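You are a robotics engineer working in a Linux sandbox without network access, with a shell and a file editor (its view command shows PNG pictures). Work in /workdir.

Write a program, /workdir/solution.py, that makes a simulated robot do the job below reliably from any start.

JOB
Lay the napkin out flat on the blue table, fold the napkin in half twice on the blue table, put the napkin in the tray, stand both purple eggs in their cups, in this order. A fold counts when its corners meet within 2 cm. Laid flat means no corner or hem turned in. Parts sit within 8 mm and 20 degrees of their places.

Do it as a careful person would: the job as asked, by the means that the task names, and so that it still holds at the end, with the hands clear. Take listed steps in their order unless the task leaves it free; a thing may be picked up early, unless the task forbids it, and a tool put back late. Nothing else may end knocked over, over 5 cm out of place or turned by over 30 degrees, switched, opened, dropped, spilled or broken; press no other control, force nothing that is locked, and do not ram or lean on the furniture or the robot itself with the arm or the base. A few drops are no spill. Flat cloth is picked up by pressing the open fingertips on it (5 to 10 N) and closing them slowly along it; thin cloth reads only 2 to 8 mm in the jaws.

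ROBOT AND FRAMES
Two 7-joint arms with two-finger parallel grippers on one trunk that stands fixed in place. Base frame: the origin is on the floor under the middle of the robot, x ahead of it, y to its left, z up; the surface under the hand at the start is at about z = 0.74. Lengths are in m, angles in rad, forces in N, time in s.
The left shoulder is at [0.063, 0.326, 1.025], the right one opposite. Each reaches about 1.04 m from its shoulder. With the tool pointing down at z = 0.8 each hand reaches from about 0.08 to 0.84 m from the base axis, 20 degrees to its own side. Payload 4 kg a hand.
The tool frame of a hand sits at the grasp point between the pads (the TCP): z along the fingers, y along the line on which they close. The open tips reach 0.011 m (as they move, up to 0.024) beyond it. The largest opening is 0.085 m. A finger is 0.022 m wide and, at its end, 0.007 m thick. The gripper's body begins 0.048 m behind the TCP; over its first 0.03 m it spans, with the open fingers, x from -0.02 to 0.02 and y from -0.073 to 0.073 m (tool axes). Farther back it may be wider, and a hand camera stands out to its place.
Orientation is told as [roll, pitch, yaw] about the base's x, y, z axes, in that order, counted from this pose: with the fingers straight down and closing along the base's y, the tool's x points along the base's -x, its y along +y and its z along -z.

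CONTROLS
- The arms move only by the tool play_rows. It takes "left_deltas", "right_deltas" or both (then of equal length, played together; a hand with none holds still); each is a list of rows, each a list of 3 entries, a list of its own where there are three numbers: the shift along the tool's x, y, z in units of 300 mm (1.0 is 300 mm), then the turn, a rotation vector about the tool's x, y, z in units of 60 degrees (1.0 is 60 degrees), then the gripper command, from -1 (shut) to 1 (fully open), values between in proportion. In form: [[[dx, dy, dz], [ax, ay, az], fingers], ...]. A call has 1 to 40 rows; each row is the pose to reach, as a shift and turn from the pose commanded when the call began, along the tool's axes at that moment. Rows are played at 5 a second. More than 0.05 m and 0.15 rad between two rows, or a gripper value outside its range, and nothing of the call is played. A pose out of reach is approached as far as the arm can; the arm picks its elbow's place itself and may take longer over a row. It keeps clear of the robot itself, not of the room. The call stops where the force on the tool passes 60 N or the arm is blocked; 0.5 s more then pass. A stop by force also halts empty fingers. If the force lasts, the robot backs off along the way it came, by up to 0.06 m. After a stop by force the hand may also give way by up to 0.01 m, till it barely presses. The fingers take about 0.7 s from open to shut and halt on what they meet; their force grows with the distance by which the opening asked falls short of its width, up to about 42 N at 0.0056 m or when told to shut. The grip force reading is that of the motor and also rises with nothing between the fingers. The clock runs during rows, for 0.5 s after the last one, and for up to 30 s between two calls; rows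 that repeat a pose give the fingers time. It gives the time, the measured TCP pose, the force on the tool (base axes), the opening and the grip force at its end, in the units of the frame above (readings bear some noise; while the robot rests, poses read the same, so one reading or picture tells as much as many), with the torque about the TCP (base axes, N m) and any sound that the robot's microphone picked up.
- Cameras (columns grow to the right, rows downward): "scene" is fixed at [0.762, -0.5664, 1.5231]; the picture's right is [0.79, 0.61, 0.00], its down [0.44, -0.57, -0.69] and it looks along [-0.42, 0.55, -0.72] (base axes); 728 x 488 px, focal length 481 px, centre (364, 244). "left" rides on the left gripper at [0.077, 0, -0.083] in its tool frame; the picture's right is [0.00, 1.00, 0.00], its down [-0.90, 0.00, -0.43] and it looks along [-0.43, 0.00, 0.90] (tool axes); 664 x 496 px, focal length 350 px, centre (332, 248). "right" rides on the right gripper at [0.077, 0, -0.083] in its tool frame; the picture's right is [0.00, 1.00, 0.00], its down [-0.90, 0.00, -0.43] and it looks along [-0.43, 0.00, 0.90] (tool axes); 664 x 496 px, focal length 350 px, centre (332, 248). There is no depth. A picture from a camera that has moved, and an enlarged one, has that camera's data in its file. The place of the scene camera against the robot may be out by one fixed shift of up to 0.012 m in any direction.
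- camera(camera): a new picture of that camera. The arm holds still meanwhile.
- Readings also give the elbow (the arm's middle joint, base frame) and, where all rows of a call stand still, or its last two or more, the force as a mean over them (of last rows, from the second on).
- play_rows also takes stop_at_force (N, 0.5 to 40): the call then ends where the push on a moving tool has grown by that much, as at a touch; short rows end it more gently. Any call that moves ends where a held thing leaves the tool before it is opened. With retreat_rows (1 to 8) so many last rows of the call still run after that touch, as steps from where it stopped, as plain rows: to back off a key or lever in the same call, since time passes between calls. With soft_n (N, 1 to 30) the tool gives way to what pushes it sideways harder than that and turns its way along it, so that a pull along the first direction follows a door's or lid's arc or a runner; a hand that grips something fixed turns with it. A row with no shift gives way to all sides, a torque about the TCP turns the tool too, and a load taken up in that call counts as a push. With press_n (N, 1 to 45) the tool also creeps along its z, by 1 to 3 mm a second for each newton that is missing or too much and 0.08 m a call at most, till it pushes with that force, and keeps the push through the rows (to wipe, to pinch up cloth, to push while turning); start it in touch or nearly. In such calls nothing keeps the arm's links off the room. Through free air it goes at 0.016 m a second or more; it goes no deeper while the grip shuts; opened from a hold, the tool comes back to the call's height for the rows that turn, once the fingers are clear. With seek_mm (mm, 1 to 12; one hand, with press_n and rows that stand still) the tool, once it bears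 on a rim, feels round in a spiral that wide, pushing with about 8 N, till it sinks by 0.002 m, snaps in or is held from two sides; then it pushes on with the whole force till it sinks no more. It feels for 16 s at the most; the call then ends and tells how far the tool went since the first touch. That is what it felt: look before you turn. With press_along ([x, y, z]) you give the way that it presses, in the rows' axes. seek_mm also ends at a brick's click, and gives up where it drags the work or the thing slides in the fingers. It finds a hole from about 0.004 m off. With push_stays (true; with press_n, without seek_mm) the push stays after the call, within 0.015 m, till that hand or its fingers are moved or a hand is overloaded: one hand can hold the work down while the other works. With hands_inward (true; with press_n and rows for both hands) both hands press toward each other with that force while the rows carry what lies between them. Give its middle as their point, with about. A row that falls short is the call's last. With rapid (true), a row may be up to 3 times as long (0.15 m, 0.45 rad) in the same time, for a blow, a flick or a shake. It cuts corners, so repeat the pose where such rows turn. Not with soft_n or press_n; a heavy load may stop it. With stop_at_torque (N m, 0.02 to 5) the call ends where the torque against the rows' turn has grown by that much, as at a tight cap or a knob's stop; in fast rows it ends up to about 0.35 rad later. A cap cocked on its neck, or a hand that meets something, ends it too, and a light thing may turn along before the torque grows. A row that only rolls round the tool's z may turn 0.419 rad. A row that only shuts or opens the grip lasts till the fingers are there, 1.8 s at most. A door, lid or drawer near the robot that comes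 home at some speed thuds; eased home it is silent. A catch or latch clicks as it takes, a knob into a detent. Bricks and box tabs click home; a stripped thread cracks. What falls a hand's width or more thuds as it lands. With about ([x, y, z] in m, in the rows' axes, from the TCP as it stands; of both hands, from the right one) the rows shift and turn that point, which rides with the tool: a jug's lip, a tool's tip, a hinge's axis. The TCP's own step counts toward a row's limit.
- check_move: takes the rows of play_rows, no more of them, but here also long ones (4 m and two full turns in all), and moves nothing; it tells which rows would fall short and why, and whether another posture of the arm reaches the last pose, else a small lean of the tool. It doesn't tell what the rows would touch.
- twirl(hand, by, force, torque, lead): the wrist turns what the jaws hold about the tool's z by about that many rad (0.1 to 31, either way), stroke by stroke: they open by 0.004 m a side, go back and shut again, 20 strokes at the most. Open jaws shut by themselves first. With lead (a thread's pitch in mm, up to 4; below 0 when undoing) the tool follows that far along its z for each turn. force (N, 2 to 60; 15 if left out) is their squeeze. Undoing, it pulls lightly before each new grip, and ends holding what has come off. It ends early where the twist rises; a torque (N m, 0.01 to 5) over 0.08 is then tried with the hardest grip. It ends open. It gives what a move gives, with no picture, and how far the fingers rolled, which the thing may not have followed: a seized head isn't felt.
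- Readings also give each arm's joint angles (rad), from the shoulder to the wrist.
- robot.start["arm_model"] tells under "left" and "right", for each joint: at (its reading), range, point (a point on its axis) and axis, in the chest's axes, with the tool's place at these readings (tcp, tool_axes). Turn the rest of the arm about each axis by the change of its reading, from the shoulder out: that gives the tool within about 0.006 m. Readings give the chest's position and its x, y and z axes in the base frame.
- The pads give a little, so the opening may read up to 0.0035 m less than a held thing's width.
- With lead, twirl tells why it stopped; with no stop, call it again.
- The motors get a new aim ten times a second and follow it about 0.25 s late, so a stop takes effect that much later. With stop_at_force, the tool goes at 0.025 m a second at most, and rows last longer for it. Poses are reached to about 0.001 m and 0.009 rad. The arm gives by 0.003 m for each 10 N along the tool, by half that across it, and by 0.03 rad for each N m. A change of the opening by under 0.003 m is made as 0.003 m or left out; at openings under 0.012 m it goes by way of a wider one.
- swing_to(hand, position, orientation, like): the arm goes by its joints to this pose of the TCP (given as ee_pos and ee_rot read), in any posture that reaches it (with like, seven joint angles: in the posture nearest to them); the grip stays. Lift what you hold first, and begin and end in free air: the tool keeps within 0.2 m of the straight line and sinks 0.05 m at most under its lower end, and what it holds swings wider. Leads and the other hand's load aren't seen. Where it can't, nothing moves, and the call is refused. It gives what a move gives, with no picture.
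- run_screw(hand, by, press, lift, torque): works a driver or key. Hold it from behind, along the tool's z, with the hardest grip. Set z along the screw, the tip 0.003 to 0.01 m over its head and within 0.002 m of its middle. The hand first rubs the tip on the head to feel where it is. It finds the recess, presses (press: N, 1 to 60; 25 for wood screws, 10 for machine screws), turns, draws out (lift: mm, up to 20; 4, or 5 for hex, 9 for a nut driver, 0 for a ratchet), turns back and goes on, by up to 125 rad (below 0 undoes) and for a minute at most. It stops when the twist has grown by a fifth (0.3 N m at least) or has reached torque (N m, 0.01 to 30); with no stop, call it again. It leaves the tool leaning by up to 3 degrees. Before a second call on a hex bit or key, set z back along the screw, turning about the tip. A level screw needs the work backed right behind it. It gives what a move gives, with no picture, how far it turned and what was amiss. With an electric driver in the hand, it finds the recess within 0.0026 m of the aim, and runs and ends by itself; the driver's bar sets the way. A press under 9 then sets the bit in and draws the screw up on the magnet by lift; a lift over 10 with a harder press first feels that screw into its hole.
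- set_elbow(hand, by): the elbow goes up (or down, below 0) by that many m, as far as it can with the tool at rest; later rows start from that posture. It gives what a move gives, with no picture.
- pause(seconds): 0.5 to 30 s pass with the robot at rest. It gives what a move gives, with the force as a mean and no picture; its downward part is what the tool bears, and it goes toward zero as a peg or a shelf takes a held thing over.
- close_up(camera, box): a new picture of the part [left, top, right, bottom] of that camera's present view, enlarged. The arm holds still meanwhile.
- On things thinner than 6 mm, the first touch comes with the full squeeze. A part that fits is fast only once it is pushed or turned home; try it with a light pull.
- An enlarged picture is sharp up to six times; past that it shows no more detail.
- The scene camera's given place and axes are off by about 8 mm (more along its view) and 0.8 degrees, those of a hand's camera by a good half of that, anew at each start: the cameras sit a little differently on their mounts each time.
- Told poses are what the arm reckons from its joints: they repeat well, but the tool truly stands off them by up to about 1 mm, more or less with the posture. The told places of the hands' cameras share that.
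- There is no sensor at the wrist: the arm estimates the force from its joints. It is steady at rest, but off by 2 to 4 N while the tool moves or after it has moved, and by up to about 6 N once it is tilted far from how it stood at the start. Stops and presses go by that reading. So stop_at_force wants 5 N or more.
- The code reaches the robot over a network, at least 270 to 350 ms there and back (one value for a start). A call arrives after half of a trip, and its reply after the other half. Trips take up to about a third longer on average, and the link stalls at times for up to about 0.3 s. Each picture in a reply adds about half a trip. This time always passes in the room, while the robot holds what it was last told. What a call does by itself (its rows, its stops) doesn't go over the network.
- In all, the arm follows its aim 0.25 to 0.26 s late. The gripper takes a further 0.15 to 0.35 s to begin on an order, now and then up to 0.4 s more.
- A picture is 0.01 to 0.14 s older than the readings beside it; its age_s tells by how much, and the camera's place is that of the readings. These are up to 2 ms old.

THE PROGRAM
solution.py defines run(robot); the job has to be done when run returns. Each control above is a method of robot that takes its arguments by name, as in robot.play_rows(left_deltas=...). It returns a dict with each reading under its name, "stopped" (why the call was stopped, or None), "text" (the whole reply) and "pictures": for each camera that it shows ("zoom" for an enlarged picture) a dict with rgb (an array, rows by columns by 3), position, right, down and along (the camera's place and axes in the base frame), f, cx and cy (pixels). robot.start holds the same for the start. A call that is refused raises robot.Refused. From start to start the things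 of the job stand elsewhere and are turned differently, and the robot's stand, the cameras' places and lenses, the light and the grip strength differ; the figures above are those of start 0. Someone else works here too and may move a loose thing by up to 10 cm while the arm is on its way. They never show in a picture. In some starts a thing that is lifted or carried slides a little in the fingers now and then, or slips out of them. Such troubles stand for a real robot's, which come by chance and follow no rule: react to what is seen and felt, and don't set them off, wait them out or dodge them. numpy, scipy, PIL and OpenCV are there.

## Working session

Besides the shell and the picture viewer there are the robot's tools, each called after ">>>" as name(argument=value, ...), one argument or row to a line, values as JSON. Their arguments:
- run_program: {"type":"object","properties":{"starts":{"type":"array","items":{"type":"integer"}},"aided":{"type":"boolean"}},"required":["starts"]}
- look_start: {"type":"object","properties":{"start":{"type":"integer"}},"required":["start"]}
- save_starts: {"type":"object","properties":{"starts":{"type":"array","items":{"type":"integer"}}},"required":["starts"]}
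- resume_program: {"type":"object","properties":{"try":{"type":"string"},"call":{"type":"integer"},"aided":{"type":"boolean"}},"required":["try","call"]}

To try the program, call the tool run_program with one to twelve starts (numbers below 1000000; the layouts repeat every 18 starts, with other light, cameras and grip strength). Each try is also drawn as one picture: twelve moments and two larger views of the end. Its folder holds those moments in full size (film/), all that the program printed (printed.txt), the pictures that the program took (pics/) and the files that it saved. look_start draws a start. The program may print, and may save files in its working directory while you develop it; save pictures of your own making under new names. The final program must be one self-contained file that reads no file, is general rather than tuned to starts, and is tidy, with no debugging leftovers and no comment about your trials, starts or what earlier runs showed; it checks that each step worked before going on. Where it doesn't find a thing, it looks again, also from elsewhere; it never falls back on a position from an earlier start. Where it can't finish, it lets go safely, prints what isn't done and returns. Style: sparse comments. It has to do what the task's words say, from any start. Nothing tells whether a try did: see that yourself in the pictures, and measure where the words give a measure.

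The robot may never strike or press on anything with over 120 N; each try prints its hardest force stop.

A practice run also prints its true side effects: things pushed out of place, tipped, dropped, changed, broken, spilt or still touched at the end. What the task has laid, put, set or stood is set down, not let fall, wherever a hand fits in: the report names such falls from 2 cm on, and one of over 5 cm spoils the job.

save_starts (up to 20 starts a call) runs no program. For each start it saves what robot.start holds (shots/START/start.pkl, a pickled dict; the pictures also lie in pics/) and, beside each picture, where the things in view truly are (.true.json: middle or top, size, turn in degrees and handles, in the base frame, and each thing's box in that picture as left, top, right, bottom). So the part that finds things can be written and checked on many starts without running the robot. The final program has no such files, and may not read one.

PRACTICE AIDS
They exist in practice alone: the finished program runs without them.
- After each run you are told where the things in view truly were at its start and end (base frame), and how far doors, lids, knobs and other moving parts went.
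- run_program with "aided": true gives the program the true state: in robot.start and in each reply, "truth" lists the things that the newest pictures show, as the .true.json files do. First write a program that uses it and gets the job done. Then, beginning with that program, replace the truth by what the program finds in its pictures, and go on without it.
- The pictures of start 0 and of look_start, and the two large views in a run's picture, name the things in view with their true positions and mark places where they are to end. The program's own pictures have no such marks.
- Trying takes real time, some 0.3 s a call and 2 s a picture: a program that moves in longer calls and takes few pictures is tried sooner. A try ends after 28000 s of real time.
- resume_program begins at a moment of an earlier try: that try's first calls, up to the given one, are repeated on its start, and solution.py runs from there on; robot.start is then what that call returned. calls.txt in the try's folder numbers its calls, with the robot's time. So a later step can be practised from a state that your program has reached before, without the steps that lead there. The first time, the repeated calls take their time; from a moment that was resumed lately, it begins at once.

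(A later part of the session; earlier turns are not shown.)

```bash
mkdir -p /workdir/dev && cd /workdir/dev && cat > base.py <<'EOF'
import math
import numpy as np
import cv2
from scipy.spatial.transform import Rotation as Rot

R0 = np.diag([-1.0, 1.0, -1.0])
HANDS = ("left", "right")


def rot_of(rpy):
    return Rot.from_euler("xyz", rpy).as_matrix() @ R0


def down(yaw):
    return rot_of([0, 0, yaw])


def grip_cmd(width):
    return float(np.clip(width / 0.085 * 2 - 1, -1, 1))


class Bot:
    def __init__(self, robot):
        self.r = robot
        self.last = robot.start
        self.p, self.R, self.w = {}, {}, {}
        for h in HANDS:
            self.sync(h)
            w = self.last[h + "_gripper_width"]
            self.w[h] = 0.0 if w < 0.012 else min(w, 0.085)

    def pos(self, h):
        return np.array(self.last[h + "_ee_pos"], float)

    def rot(self, h):
        return rot_of(self.last[h + "_ee_rot"])

    def sync(self, h):
        self.p[h], self.R[h] = self.pos(h), self.rot(h)

    def play(self, paths, **kw):
        """paths: hand -> list of (position, rotation, opening), one for each row."""
        n = max(len(v) for v in paths.values())
        for i in range(0, n, 40):
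            args, ends = {}, {}
            for h, path in paths.items():
                path = (list(path) + [path[-1]] * (n - len(path)))[i:i + 40]
                R, p = self.R[h], self.p[h]
                args[h + "_deltas"] = [[(R.T @ (q - p) / 0.3).tolist(),
                                        (Rot.from_matrix(R.T @ Q).as_rotvec() / (math.pi / 3)).tolist(),
                                        grip_cmd(w)] for q, Q, w in path]
                ends[h] = path[-1]
            self.last = self.r.play_rows(**args, **kw)
            for h, (q, Q, w) in ends.items():
                self.p[h], self.R[h], self.w[h] = np.array(q, float), Q, w
                if self.last["stopped"] or "press_n" in kw or np.linalg.norm(self.pos(h) - q) > 0.006:
                    self.sync(h)
            if self.last["stopped"]:
                break
        return self.last

    def line(self, goals, step=0.045, turn=0.14, n=None, start=None):
        s = {h: (start[h] if start else (self.p[h], self.R[h], self.w[h])) for h in goals}
        g = {h: tuple(a if a is not None else b for a, b in zip(goals[h], s[h])) for h in goals}
        rv = {h: Rot.from_matrix(g[h][1] @ s[h][1].T).as_rotvec() for h in goals}
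        need = max(max(np.linalg.norm(np.array(g[h][0]) - s[h][0]) / step, np.linalg.norm(rv[h]) / turn) for h in goals)
        n = max(n or 1, int(math.ceil(need)))
        return {h: [(s[h][0] + (np.array(g[h][0]) - s[h][0]) * t, Rot.from_rotvec(rv[h] * t).as_matrix() @ s[h][1],
                     s[h][2] + (g[h][2] - s[h][2]) * t) for t in np.arange(1, n + 1) / n] for h in goals}

    def go(self, goals, step=0.045, n=None, **kw):
        return self.play(self.line(goals, step, n=n), **kw)

    def shot(self, cam):
        self.last = self.r.camera(camera=cam)
        return self.last["pictures"][cam]


def nap(reply):
    for t in reply.get("truth", []):
        if t["name"] == "napkin":
            return t
EOF
cat > e1.py <<'EOF'
def run(robot):
    import time
    b = Bot(robot)
    print(robot.start.keys(), robot.start["truth"])
    c = np.array(nap(robot.start)["own_corners"])
    mid = np.array(nap(robot.start)["centre"])
    P = {}
    for h, k in (("left", 2), ("right", 3)):
        d = (mid - c[k])[:2]; d /= np.linalg.norm(d)
        P[h] = np.array([*(c[k][:2] + 0.025 * d), 0.80])
    r = b.go({h: (P[h] + [0, 0, 0.1], down(0), 0.04) for h in HANDS})
    print(r.keys(), r["text"], r.get("truth"))
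    b.shot("left"); b.shot("right")
    for h in HANDS:
        r = b.go({h: (P[h] - [0, 0, 0.025], None, None)})
        r = b.go({h: (P[h] - [0, 0, 0.05], None, None)}, step=0.004, stop_at_force=5)
        print(r["text"])
        r = b.go({h: (None, None, None)}, n=3, press_n=7)
        print(r["text"])
        r = b.go({h: (None, None, 0.0)}, n=10, press_n=7)
        print(r["text"])
        b.shot(h)
        r = b.go({h: (b.p[h] + [0, 0, 0.03], None, None)}, n=3)
        print(r["text"])
        b.shot(h)
    b.shot("scene")
    r = b.go({"left": ([0.62, 0.30, 1.1], None, None), "right": ([0.62, 0.06, 1.1], None, None)}, step=0.03)
    print(r["text"])
    b.shot("scene"); print(nap(b.last)); b.shot("left")
EOF
cat base.py e1.py > ../solution.py
```

```text
(no output)
```

>>> run_program(
  starts=[0],
  aided=true,
)

```text
start 0: the program ran to its end; ended at 34 s after 21 calls; force stops 0; side effects: napkin is still touched; picture: runs/002_start0/film.png
truly, at the start (base frame, m): napkin middle [0.569, 0.157, 0.756], its own corners [[0.532, 0.149, 0.741], [0.465, 0.186, 0.754], [0.565, 0.277, 0.741], [0.7, 0.075, 0.741]], 31% lying open; blue table top [0.597, 0.298, 0.74], turned 90.0 degrees; breakfast tray top [0.452, -0.18, 0.745], turned -90.0 degrees; purple egg middle [0.382, -0.395, 0.775], turned 90.0 degrees; purple egg middle [0.45, -0.395, 0.775], turned 90.0 degrees; tray middle [0.452, -0.18, 0.75], turned -90.0 degrees; double egg cup middle [0.575, -0.18, 0.76], turned 90.0 degrees; drying stand middle [0.416, -0.395, 0.747], turned 180.0 degrees; green iced cake middle [0.417, 0.5, 0.752], turned -175.0 degrees
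truly, at the end (base frame, m): napkin middle [0.576, 0.156, 0.799], its own corners [[0.532, 0.149, 0.741], [0.468, 0.179, 0.755], [0.585, 0.284, 0.895], [0.673, 0.063, 0.897]], 35% lying open; blue table top [0.597, 0.298, 0.74], turned 90.0 degrees; breakfast tray top [0.452, -0.18, 0.745], turned -90.0 degrees; purple egg middle [0.382, -0.395, 0.775], turned 90.0 degrees; purple egg middle [0.45, -0.395, 0.775], turned 90.0 degrees; double egg cup middle [0.575, -0.18, 0.76], turned 90.0 degrees; green iced cake middle [0.417, 0.5, 0.752], turned -175.0 degrees; tray middle [0.452, -0.18, 0.75], turned -90.0 degrees; pink cake box right lid wing middle [0.624, 0.602, 0.741], turned to 0.0 degrees (shut 90.0, open 0.0); pink cake box right side middle [0.45, 0.592, 0.741], turned to 0.0 degrees (shut 90.0, open 0.0); pink cake box right front ear middle [0.36, 0.592, 0.741], turned to -0.0 degrees (shut 90.0, open 0.0)
truly, parts that move: pink cake box right back ear turns from 90 (shut) to 0 (open) degrees: 0 at the start, 0 to 0 on the way, 0 at the end; pink cake box right lid wing turns from 90 (shut) to 0 (open) degrees: 0 at the start, 0 to 0 on the way, 0 at the end; pink cake box right side turns from 90 (shut) to 0 (open) degrees: 0 at the start, 0 to 0 on the way, 0 at the end; pink cake box right front ear turns from 90 (shut) to 0 (open) degrees: -0 at the start, -0 to -0 on the way, -0 at the end
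 6.8]
right_mean force: [0.21, 0.28, 6.86]
right_moment: [0.4, 0.05, -0.07]
right_gripper_width: 0.0019
right_grasp_force: 32.4
right_joint angles: [0.581, 1.503, -0.792, 0.04, 0.789, 1.587, 2.525]
right_elbow: [0.4151, -0.106, 1.0582]
right joints allow a turn about the tool's z of: [5.585, -0.524]
chest position: [-0.0002, 0.0001, 1.0248]
chest axes: [[1.0, 0.0, 0.0002], [0.0, 1.0, 0.0], [-0.0002, 0.0, 1.0]]
time: 29.8
left_ee_pos: [0.5657, 0.2514, 0.7927]
left_ee_rot: [0.004, -0.002, -0.003]
left_wrist_force: [-0.3, -0.4, 0.2]
left_moment: [0.15, -0.08, -0.24]
left_gripper_width: 0.0019
left_grasp_force: 33.3
left_joint angles: [2.625, -1.216, 1.824, 1.628, 1.223, 1.316, 2.122]
left_elbow: [0.408, 0.5121, 1.1759]
right_ee_pos: [0.6737, 0.0819, 0.7897]
right_ee_rot: [0.014, -0.021, -0.005]
right_wrist_force: [0.9, 0.3, -0.9]
right_moment: [-0.02, -0.16, -0.09]
right_gripper_width: 0.0019
right_grasp_force: 32.6
right_joint angles: [0.588, 1.475, -0.78, 0.021, 0.78, 1.627, 2.534]
right_elbow: [0.412, -0.1039, 1.0689]
right joints allow a turn about the tool's z of: [5.411, -0.524]
chest position: [-0.0001, 0.0001, 1.0248]
chest axes: [[1.0, 0.0, 0.0], [0.0, 1.0, 0.0], [0.0, 0.0, 1.0]]
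time: 32.7
left_ee_pos: [0.5909, 0.2742, 0.9314]
left_ee_rot: [0.004, 0.0, -0.003]
left_wrist_force: [0.0, 0.5, 0.7]
left_moment: [0.06, 0.0, -0.11]
left_gripper_width: 0.0019
left_grasp_force: 32.9
left_joint angles: [2.604, -1.059, 1.679, 1.388, 1.051, 1.569, 2.325]
left_elbow: [0.3791, 0.506, 1.2359]
right_ee_pos: [0.6503, 0.0725, 0.9206]
right_ee_rot: [0.016, -0.023, -0.005]
right_wrist_force: [-0.7, -0.1, 1.3]
right_moment: [0.06, -0.32, -0.03]
right_gripper_width: 0.0019
right_grasp_force: 32.0
right_joint angles: [0.595, 1.293, -0.754, 0.021, 0.75, 1.805, 2.527]
right_elbow: [0.3981, -0.1099, 1.144]
right hand out of reach, approached as far as the arm can: row 5 (row 5: joint 4 at its end (1 is at the shoulder); short by 0.01 m and 0.0 rad)
left joints allow a turn about the tool's z of: [0.873, -5.934]
right joints allow a turn about the tool's z of: [5.585, -0.524]
chest position: [-0.0001, 0.0001, 1.0248]
chest axes: [[1.0, 0.0, 0.0], [0.0, 1.0, 0.0], [0.0, 0.0, 1.0]]
{'name': 'napkin', 'centre': [0.577, 0.156, 0.799], 'corners': [[0.457, 0.139, 0.754], [0.572, 0.029, 0.805], [0.703, 0.121, 0.859], [0.612, 0.287, 0.893]], 'top_z': 0.918, 'own_corners': [[0.532, 0.149, 0.741], [0.468, 0.179, 0.755], [0.585, 0.282, 0.893], [0.672, 0.062, 0.897]], 'lies_open': 0.36}
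```

View /workdir/runs/002_start0/film.png

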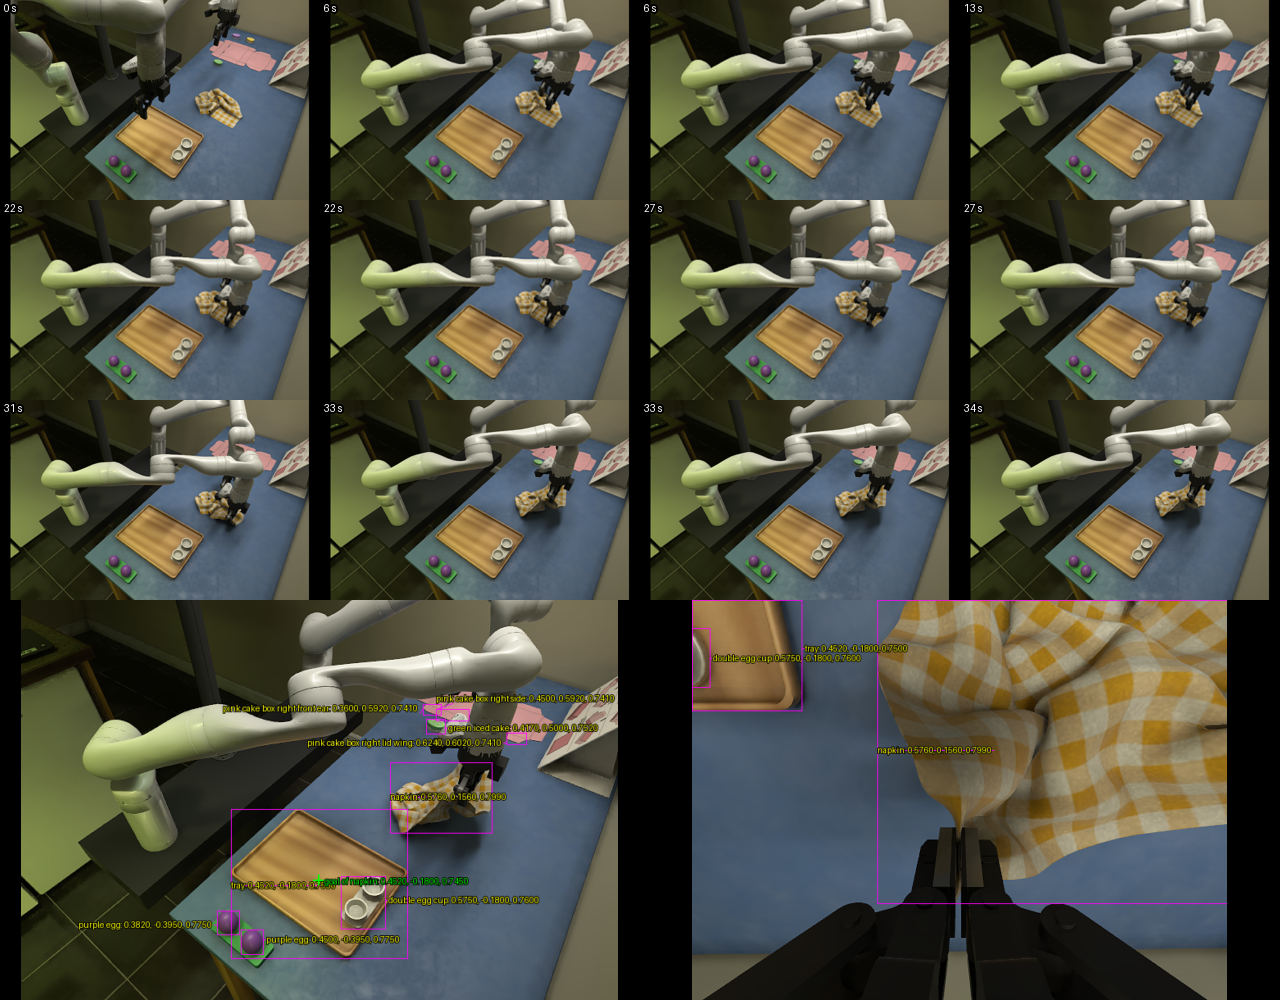

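```bash
cd /workdir/runs/002_start0; ls -l --time-style=full-iso . pics film | head -70; cat calls.txt; grep -v -E "^(chest|.*elbow|.*moment|.*ee_rot)" printed.txt | cut -c1-250 | head -90
```

```text
.:
total 1112
-rw-r--r-- 1 agent agent     378 1970-01-01 00:00:00.000000000 +0000 calls.txt
drwxr-xr-x 2 agent agent    4096 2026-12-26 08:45:46.096650495 +0000 film
-rw-r--r-- 1 agent agent 1097767 1970-01-01 00:00:00.000000000 +0000 film.png
drwxr-xr-x 2 agent agent    4096 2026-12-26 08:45:28.009057511 +0000 pics
-rw-r--r-- 1 agent agent   13563 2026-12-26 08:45:25.472651421 +0000 printed.txt
-rw-r--r-- 1 agent agent    4235 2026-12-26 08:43:56.007298038 +0000 solution.py

film:
total 3008
-rw-r--r-- 1 agent agent 275509 1970-01-01 00:00:00.000000000 +0000 00_0s.png
-rw-r--r-- 1 agent agent 245127 1970-01-01 00:00:00.000000000 +0000 01_6s.png
-rw-r--r-- 1 agent agent 245127 1970-01-01 00:00:00.000000000 +0000 02_6s.png
-rw-r--r-- 1 agent agent 244803 1970-01-01 00:00:00.000000000 +0000 03_13s.png
-rw-r--r-- 1 agent agent 242704 1970-01-01 00:00:00.000000000 +0000 04_22s.png
-rw-r--r-- 1 agent agent 242704 1970-01-01 00:00:00.000000000 +0000 05_22s.png
-rw-r--r-- 1 agent agent 242352 1970-01-01 00:00:00.000000000 +0000 06_27s.png
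-rw-r--r-- 1 agent agent 242352 1970-01-01 00:00:00.000000000 +0000 07_27s.png
-rw-r--r-- 1 agent agent 268482 1970-01-01 00:00:00.000000000 +0000 08_31s.png
-rw-r--r-- 1 agent agent 267497 1970-01-01 00:00:00.000000000 +0000 09_33s.png
-rw-r--r-- 1 agent agent 267497 1970-01-01 00:00:00.000000000 +0000 10_33s.png
-rw-r--r-- 1 agent agent 267174 1970-01-01 00:00:00.000000000 +0000 11_34s.png

pics:
total 5480
-rw-r--r-- 1 agent agent    194 1970-01-01 00:00:00.000000000 +0000 000_left.json
-rw-r--r-- 1 agent agent 410432 1970-01-01 00:00:00.000000000 +0000 000_left.png
-rw-r--r-- 1 agent agent    196 1970-01-01 00:00:00.000000000 +0000 000_right.json
-rw-r--r-- 1 agent agent 498544 1970-01-01 00:00:00.000000000 +0000 000_right.png
-rw-r--r-- 1 agent agent    197 1970-01-01 00:00:00.000000000 +0000 000_scene.json
-rw-r--r-- 1 agent agent 526722 1970-01-01 00:00:00.000000000 +0000 000_scene.png
-rw-r--r-- 1 agent agent    196 1970-01-01 00:00:00.000000000 +0000 002_left.json
-rw-r--r-- 1 agent agent 409180 1970-01-01 00:00:00.000000000 +0000 002_left.png
-rw-r--r-- 1 agent agent    194 1970-01-01 00:00:00.000000000 +0000 003_right.json
-rw-r--r-- 1 agent agent 497379 1970-01-01 00:00:00.000000000 +0000 003_right.png
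-rw-r--r-- 1 agent agent    192 1970-01-01 00:00:00.000000000 +0000 010_left.json
-rw-r--r-- 1 agent agent 379638 1970-01-01 00:00:00.000000000 +0000 010_left.png
-rw-r--r-- 1 agent agent    193 1970-01-01 00:00:00.000000000 +0000 012_left.json
-rw-r--r-- 1 agent agent 387923 1970-01-01 00:00:00.000000000 +0000 012_left.png
-rw-r--r-- 1 agent agent    195 1970-01-01 00:00:00.000000000 +0000 019_right.json
-rw-r--r-- 1 agent agent 481980 1970-01-01 00:00:00.000000000 +0000 019_right.png
-rw-r--r-- 1 agent agent    197 1970-01-01 00:00:00.000000000 +0000 021_right.json
-rw-r--r-- 1 agent agent 485111 1970-01-01 00:00:00.000000000 +0000 021_right.png
-rw-r--r-- 1 agent agent    195 1970-01-01 00:00:00.000000000 +0000 022_scene.json
-rw-r--r-- 1 agent agent 520138 1970-01-01 00:00:00.000000000 +0000 022_scene.png
-rw-r--r-- 1 agent agent    197 1970-01-01 00:00:00.000000000 +0000 024_scene.json
-rw-r--r-- 1 agent agent 518371 1970-01-01 00:00:00.000000000 +0000 024_scene.png
-rw-r--r-- 1 agent agent    192 1970-01-01 00:00:00.000000000 +0000 025_left.json
-rw-r--r-- 1 agent agent 426103 1970-01-01 00:00:00.000000000 +0000 025_left.png
1 3.3 s play_rows
2 3.6 s camera
3 4.2 s camera
4 5.8 s play_rows
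5 7.7 s play_rows
6 9.2 s play_rows
7 13.4 s play_rows
8 13.8 s camera
9 15.4 s play_rows
10 15.8 s camera
11 17.4 s play_rows
12 21.5 s play_rows
13 23.0 s play_rows
14 27.0 s play_rows
15 27.4 s camera
16 29.8 s play_rows
17 30.1 s camera
18 30.7 s camera
19 32.7 s play_rows
20 33.1 s camera
21 33.6 s camera
left_ee_pos: [0.5657, 0.2511, 0.8997]
left_wrist_force: [-0.4, -0.1, 1.1]
left_gripper_width: 0.0403
left_grasp_force: 0.2
left_joint angles: [2.608, -1.075, 1.695, 1.52, 1.065, 1.484, 2.206]
right_ee_pos: [0.6577, 0.0529, 0.9127]
right_wrist_force: [0.4, -0.6, -0.1]
right_gripper_width: 0.0403
right_grasp_force: 0.1
right_joint angles: [0.557, 1.297, -0.834, 0.051, 0.826, 1.805, 2.545]
right hand out of reach, approached as far as the arm can: row 10 (row 10: joint 4 at its end (1 is at the shoulder); short by 0.043 m and 0.0 rad)
left joints allow a turn about the tool's z of: [0.873, -5.934]
right joints allow a turn about the tool's z of: [5.585, -0.524]
time: 7.7
left_ee_pos: [0.5668, 0.2516, 0.7646]
left_wrist_force: [-1.1, 0.1, 2.5]
left_gripper_width: 0.0403
left_grasp_force: 0.1
left_joint angles: [2.627, -1.26, 1.859, 1.637, 1.262, 1.272, 2.107]
right_ee_pos: [0.6578, 0.0527, 0.913]
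right_wrist_force: [0.5, -0.4, -0.1]
right_gripper_width: 0.0403
right_grasp_force: 0.1
right_joint angles: [0.559, 1.297, -0.834, 0.049, 0.826, 1.805, 2.545]
left joints allow a turn about the tool's z of: [0.873, -5.76]
stopped in row 5 (left hand): the force on the tool changed by as much as was asked; the commanded pose now lies on the row's line, as far along as the tool got
time: 9.2
left_ee_pos: [0.5667, 0.2518, 0.7643]
left_wrist_force: [-1.4, 0.7, 7.4]
left_mean force: [-1.37, 0.23, 6.02]
left_gripper_width: 0.0406
left_grasp_force: 0.9
left_joint angles: [2.625, -1.26, 1.857, 1.642, 1.265, 1.267, 2.103]
right_ee_pos: [0.6577, 0.0527, 0.913]
right_wrist_force: [0.5, -0.3, -0.1]
right_mean force: [0.42, -0.3, -0.1]
right_gripper_width: 0.0403
right_grasp_force: 0.1
right_joint angles: [0.559, 1.297, -0.834, 0.049, 0.826, 1.805, 2.545]
left joints allow a turn about the tool's z of: [0.873, -5.76]
time: 13.4
left_ee_pos: [0.5668, 0.2506, 0.766]
left_wrist_force: [-1.5, -0.6, 7.2]
left_mean force: [-0.82, -1.12, 7.43]
left_gripper_width: 0.0019
left_grasp_force: 33.3
left_joint angles: [2.634, -1.255, 1.859, 1.642, 1.267, 1.276, 2.103]
right_ee_pos: [0.6577, 0.0527, 0.913]
right_wrist_force: [0.4, -0.4, -0.1]
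right_mean force: [0.43, -0.31, -0.12]
right_gripper_width: 0.0403
right_grasp_force: 0.0
right_joint angles: [0.559, 1.297, -0.834, 0.049, 0.826, 1.805, 2.545]
left joints allow a turn about the tool's z of: [0.873, -5.76]
time: 15.4
left_ee_pos: [0.5657, 0.2516, 0.7923]
left_wrist_force: [-0.1, -1.1, 0.0]
left_gripper_width: 0.0019
left_grasp_force: 32.9
left_joint angles: [2.625, -1.216, 1.824, 1.628, 1.223, 1.316, 2.122]
right_ee_pos: [0.6578, 0.0527, 0.9129]
right_wrist_force: [0.4, -0.3, -0.2]
right_gripper_width: 0.0403
right_grasp_force: 0.0
right_joint angles: [0.559, 1.297, -0.834, 0.049, 0.826, 1.805, 2.545]
left joints allow a turn about the tool's z of: [0.873, -5.76]
time: 21.5
left_ee_pos: [0.5657, 0.2514, 0.7927]
left_wrist_force: [-0.3, -0.9, 0.1]
left_gripper_width: 0.0019
left_grasp_force: 33.4
left_joint angles: [2.625, -1.216, 1.824, 1.628, 1.223, 1.316, 2.122]
right_ee_pos: [0.6734, 0.082, 0.7756]
right_wrist_force: [-0.2, -1.1, 0.4]
right_gripper_width: 0.0403
right_grasp_force: 0.0
right_joint angles: [0.588, 1.496, -0.798, 0.021, 0.798, 1.613, 2.536]
right hand out of reach, approached as far as the arm can: row 16 (row 16: joint 4 at its end (1 is at the shoulder); short by 0.005 m and 0.0 rad)
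right joints allow a turn about the tool's z of: [5.585, -0.524]
time: 23.0
left_ee_pos: [0.5657, 0.2514, 0.7927]
left_wrist_force: [-0.4, -1.0, 0.1]
left_mean force: [-0.27, -0.84, 0.01]
left_gripper_width: 0.0019
left_grasp_force: 33.5
left_joint angles: [2.625, -1.216, 1.824, 1.628, 1.223, 1.316, 2.122]
right_ee_pos: [0.6739, 0.0816, 0.7671]
right_wrist_force: [-0.1, -0.8, 0.1]
right_mean force: [0.01, -0.53, 0.15]
right_gripper_width: 0.0403
```

```bash
cd /workdir && cat > dev/mont.py <<'EOF'
import sys
from PIL import Image, ImageDraw
def mont(out, files, cols=2, scale=1.0):
    ims=[Image.open(f).convert('RGB') for f in files]
    w=int(max(i.width for i in ims)*scale); h=int(max(i.height for i in ims)*scale)
    rows=(len(ims)+cols-1)//cols
    M=Image.new('RGB',(w*cols,h*rows))
    for k,(i,f) in enumerate(zip(ims,files)):
        i=i.resize((int(i.width*scale),int(i.height*scale)),Image.LANCZOS)
        ImageDraw.Draw(i).text((3,3),'/'.join(f.split('/')[-3:]).replace('pics/',''),fill=(255,0,0))
        M.paste(i,((k%cols)*w,(k//cols)*h))
    M.save(out)
if __name__=='__main__':
    mont(sys.argv[1],sys.argv[4:],int(sys.argv[2]),float(sys.argv[3]))
EOF
P=runs/002_start0/pics; python3 dev/mont.py w/m.png 2 0.9 $P/002_left.png $P/003_right.png $P/010_left.png $P/012_left.png $P/019_right.png $P/025_left.png
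```

```text
(no output)
```

View /workdir/w/m.png

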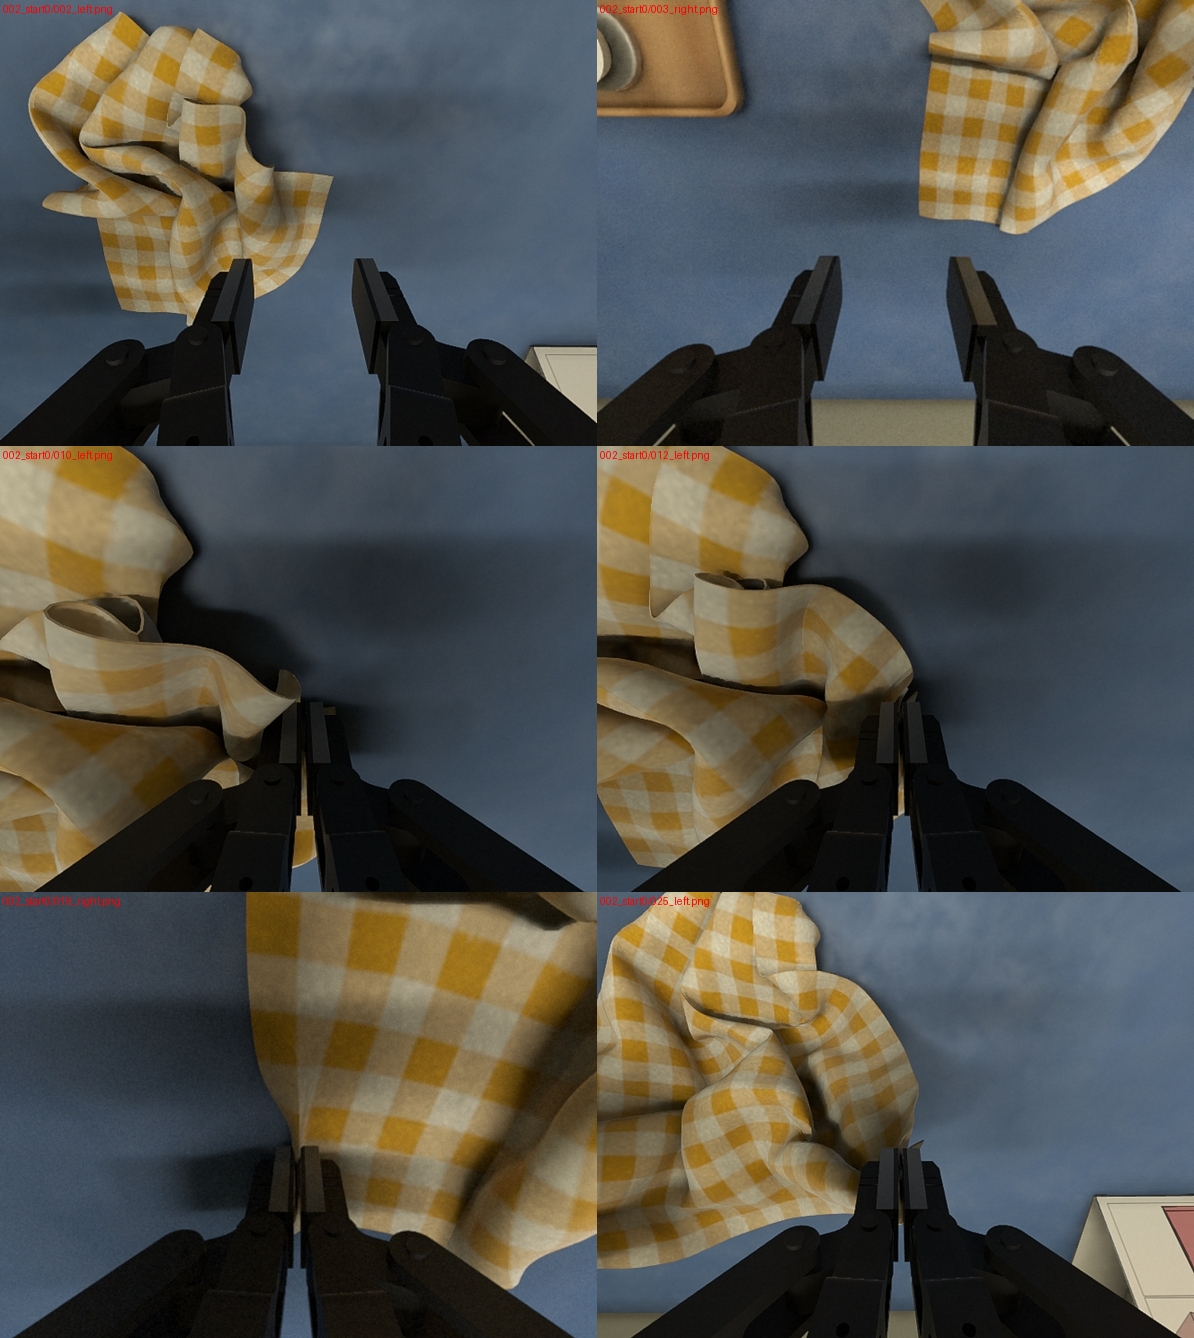

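```bash
cd /workdir/dev && cat >> base.py <<'EOF'


SHOULDER = {"left": np.array([0.06, 0.33, 1.025]), "right": np.array([0.06, -0.33, 1.025])}


def leaned(h, p, yaw, limit=0.705):
    """Tool down with this yaw, leaned about its closing axis as far as the reach demands."""
    R = down(yaw)
    for a in np.arange(0, 1.2, 0.02):
        for s in (1, -1):
            Q = Rot.from_rotvec(R[:, 1] * a * s).as_matrix() @ R
            if np.linalg.norm(np.array(p) - 0.31 * Q[:, 2] - SHOULDER[h]) < limit:
                return Q
    return R
EOF
cat > e2.py <<'EOF'
def run(robot):
    b = Bot(robot)
    c = np.array(nap(robot.start)["own_corners"])
    P = {}
    for h, k, j in (("left", 2, 3), ("right", 3, 2)):
        d = (np.array(nap(robot.start)["centre"]) - c[k])[:2]; d /= np.linalg.norm(d)
        P[h] = np.array([*(c[k][:2] + 0.018 * d), 0.765])
    Y = {"left": 0.0, "right": 0.45}
    Rg = {h: leaned(h, P[h], Y[h]) for h in HANDS}
    G = {h: P[h] - [0, 0, 0.023] - 0.023 * Rg[h][:, 2] for h in HANDS}
    b.go({h: (G[h] - 0.08 * Rg[h][:, 2], Rg[h], 0.03) for h in HANDS})
    b.go({h: (G[h] - 0.006 * Rg[h][:, 2], Rg[h], 0.03) for h in HANDS}, step=0.03)
    r = b.go({h: (None, None, None) for h in HANDS}, n=6, press_n=7)
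    print([(r[h + "_ee_pos"], r[h + "_wrist_force"]) for h in HANDS])
    r = b.go({h: (None, None, 0.0) for h in HANDS}, n=6, press_n=7)
    print([(r[h + "_ee_pos"], r[h + "_wrist_force"], r[h + "_gripper_width"]) for h in HANDS])
    y0 = [t for t in robot.start["truth"] if t["name"] == "blue table"][0]["top"]
    x0, y0 = y0[0] - 0.34 + 0.08, y0[1] - 0.478 + 0.125 + 0.21
    def both(x, z, half, **k):
        g = {}
        for h, s in (("left", 1), ("right", -1)):
            p = np.array([x, y0 + s * half, z])
            g[h] = (p, leaned(h, p, 0.0), None)
        r = b.go(g, **k)
        print(x, z, half, [(r[h + "_wrist_force"], r[h + "_gripper_width"]) for h in HANDS], r["stopped"])
    b.go({h: (b.p[h] + [-0.02, 0, 0.06], None, None) for h in HANDS})
    both(x0 + 0.25, 1.12, 0.125)
    b.shot("scene"); print(nap(b.last))
    both(x0 + 0.25, 1.12, 0.135)
    both(x0 + 0.25, 1.12, 0.145)
    b.shot("scene"); print(nap(b.last))
    both(x0 + 0.36, 1.10, 0.14, step=0.03)
    both(x0 + 0.05, 0.80, 0.14, step=0.025)
    both(x0, 0.772, 0.14, step=0.025)
    b.shot("left"); print(nap(b.last))
    b.go({h: (None, None, 0.03) for h in HANDS})
    b.go({h: (b.p[h] + [0, 0, 0.05], None, None) for h in HANDS})
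    b.go({"left": ([x0 + 0.1, y0, 1.1], down(0), 0.085), "right": ([0.4, -0.3, 1.1], down(0), 0.0)})
    print(b.last["right_gripper_width"], b.last["right_grasp_force"])
    b.shot("left"); print(nap(b.last))
EOF
cat base.py e2.py > ../solution.py
```

```text
(no output)
```

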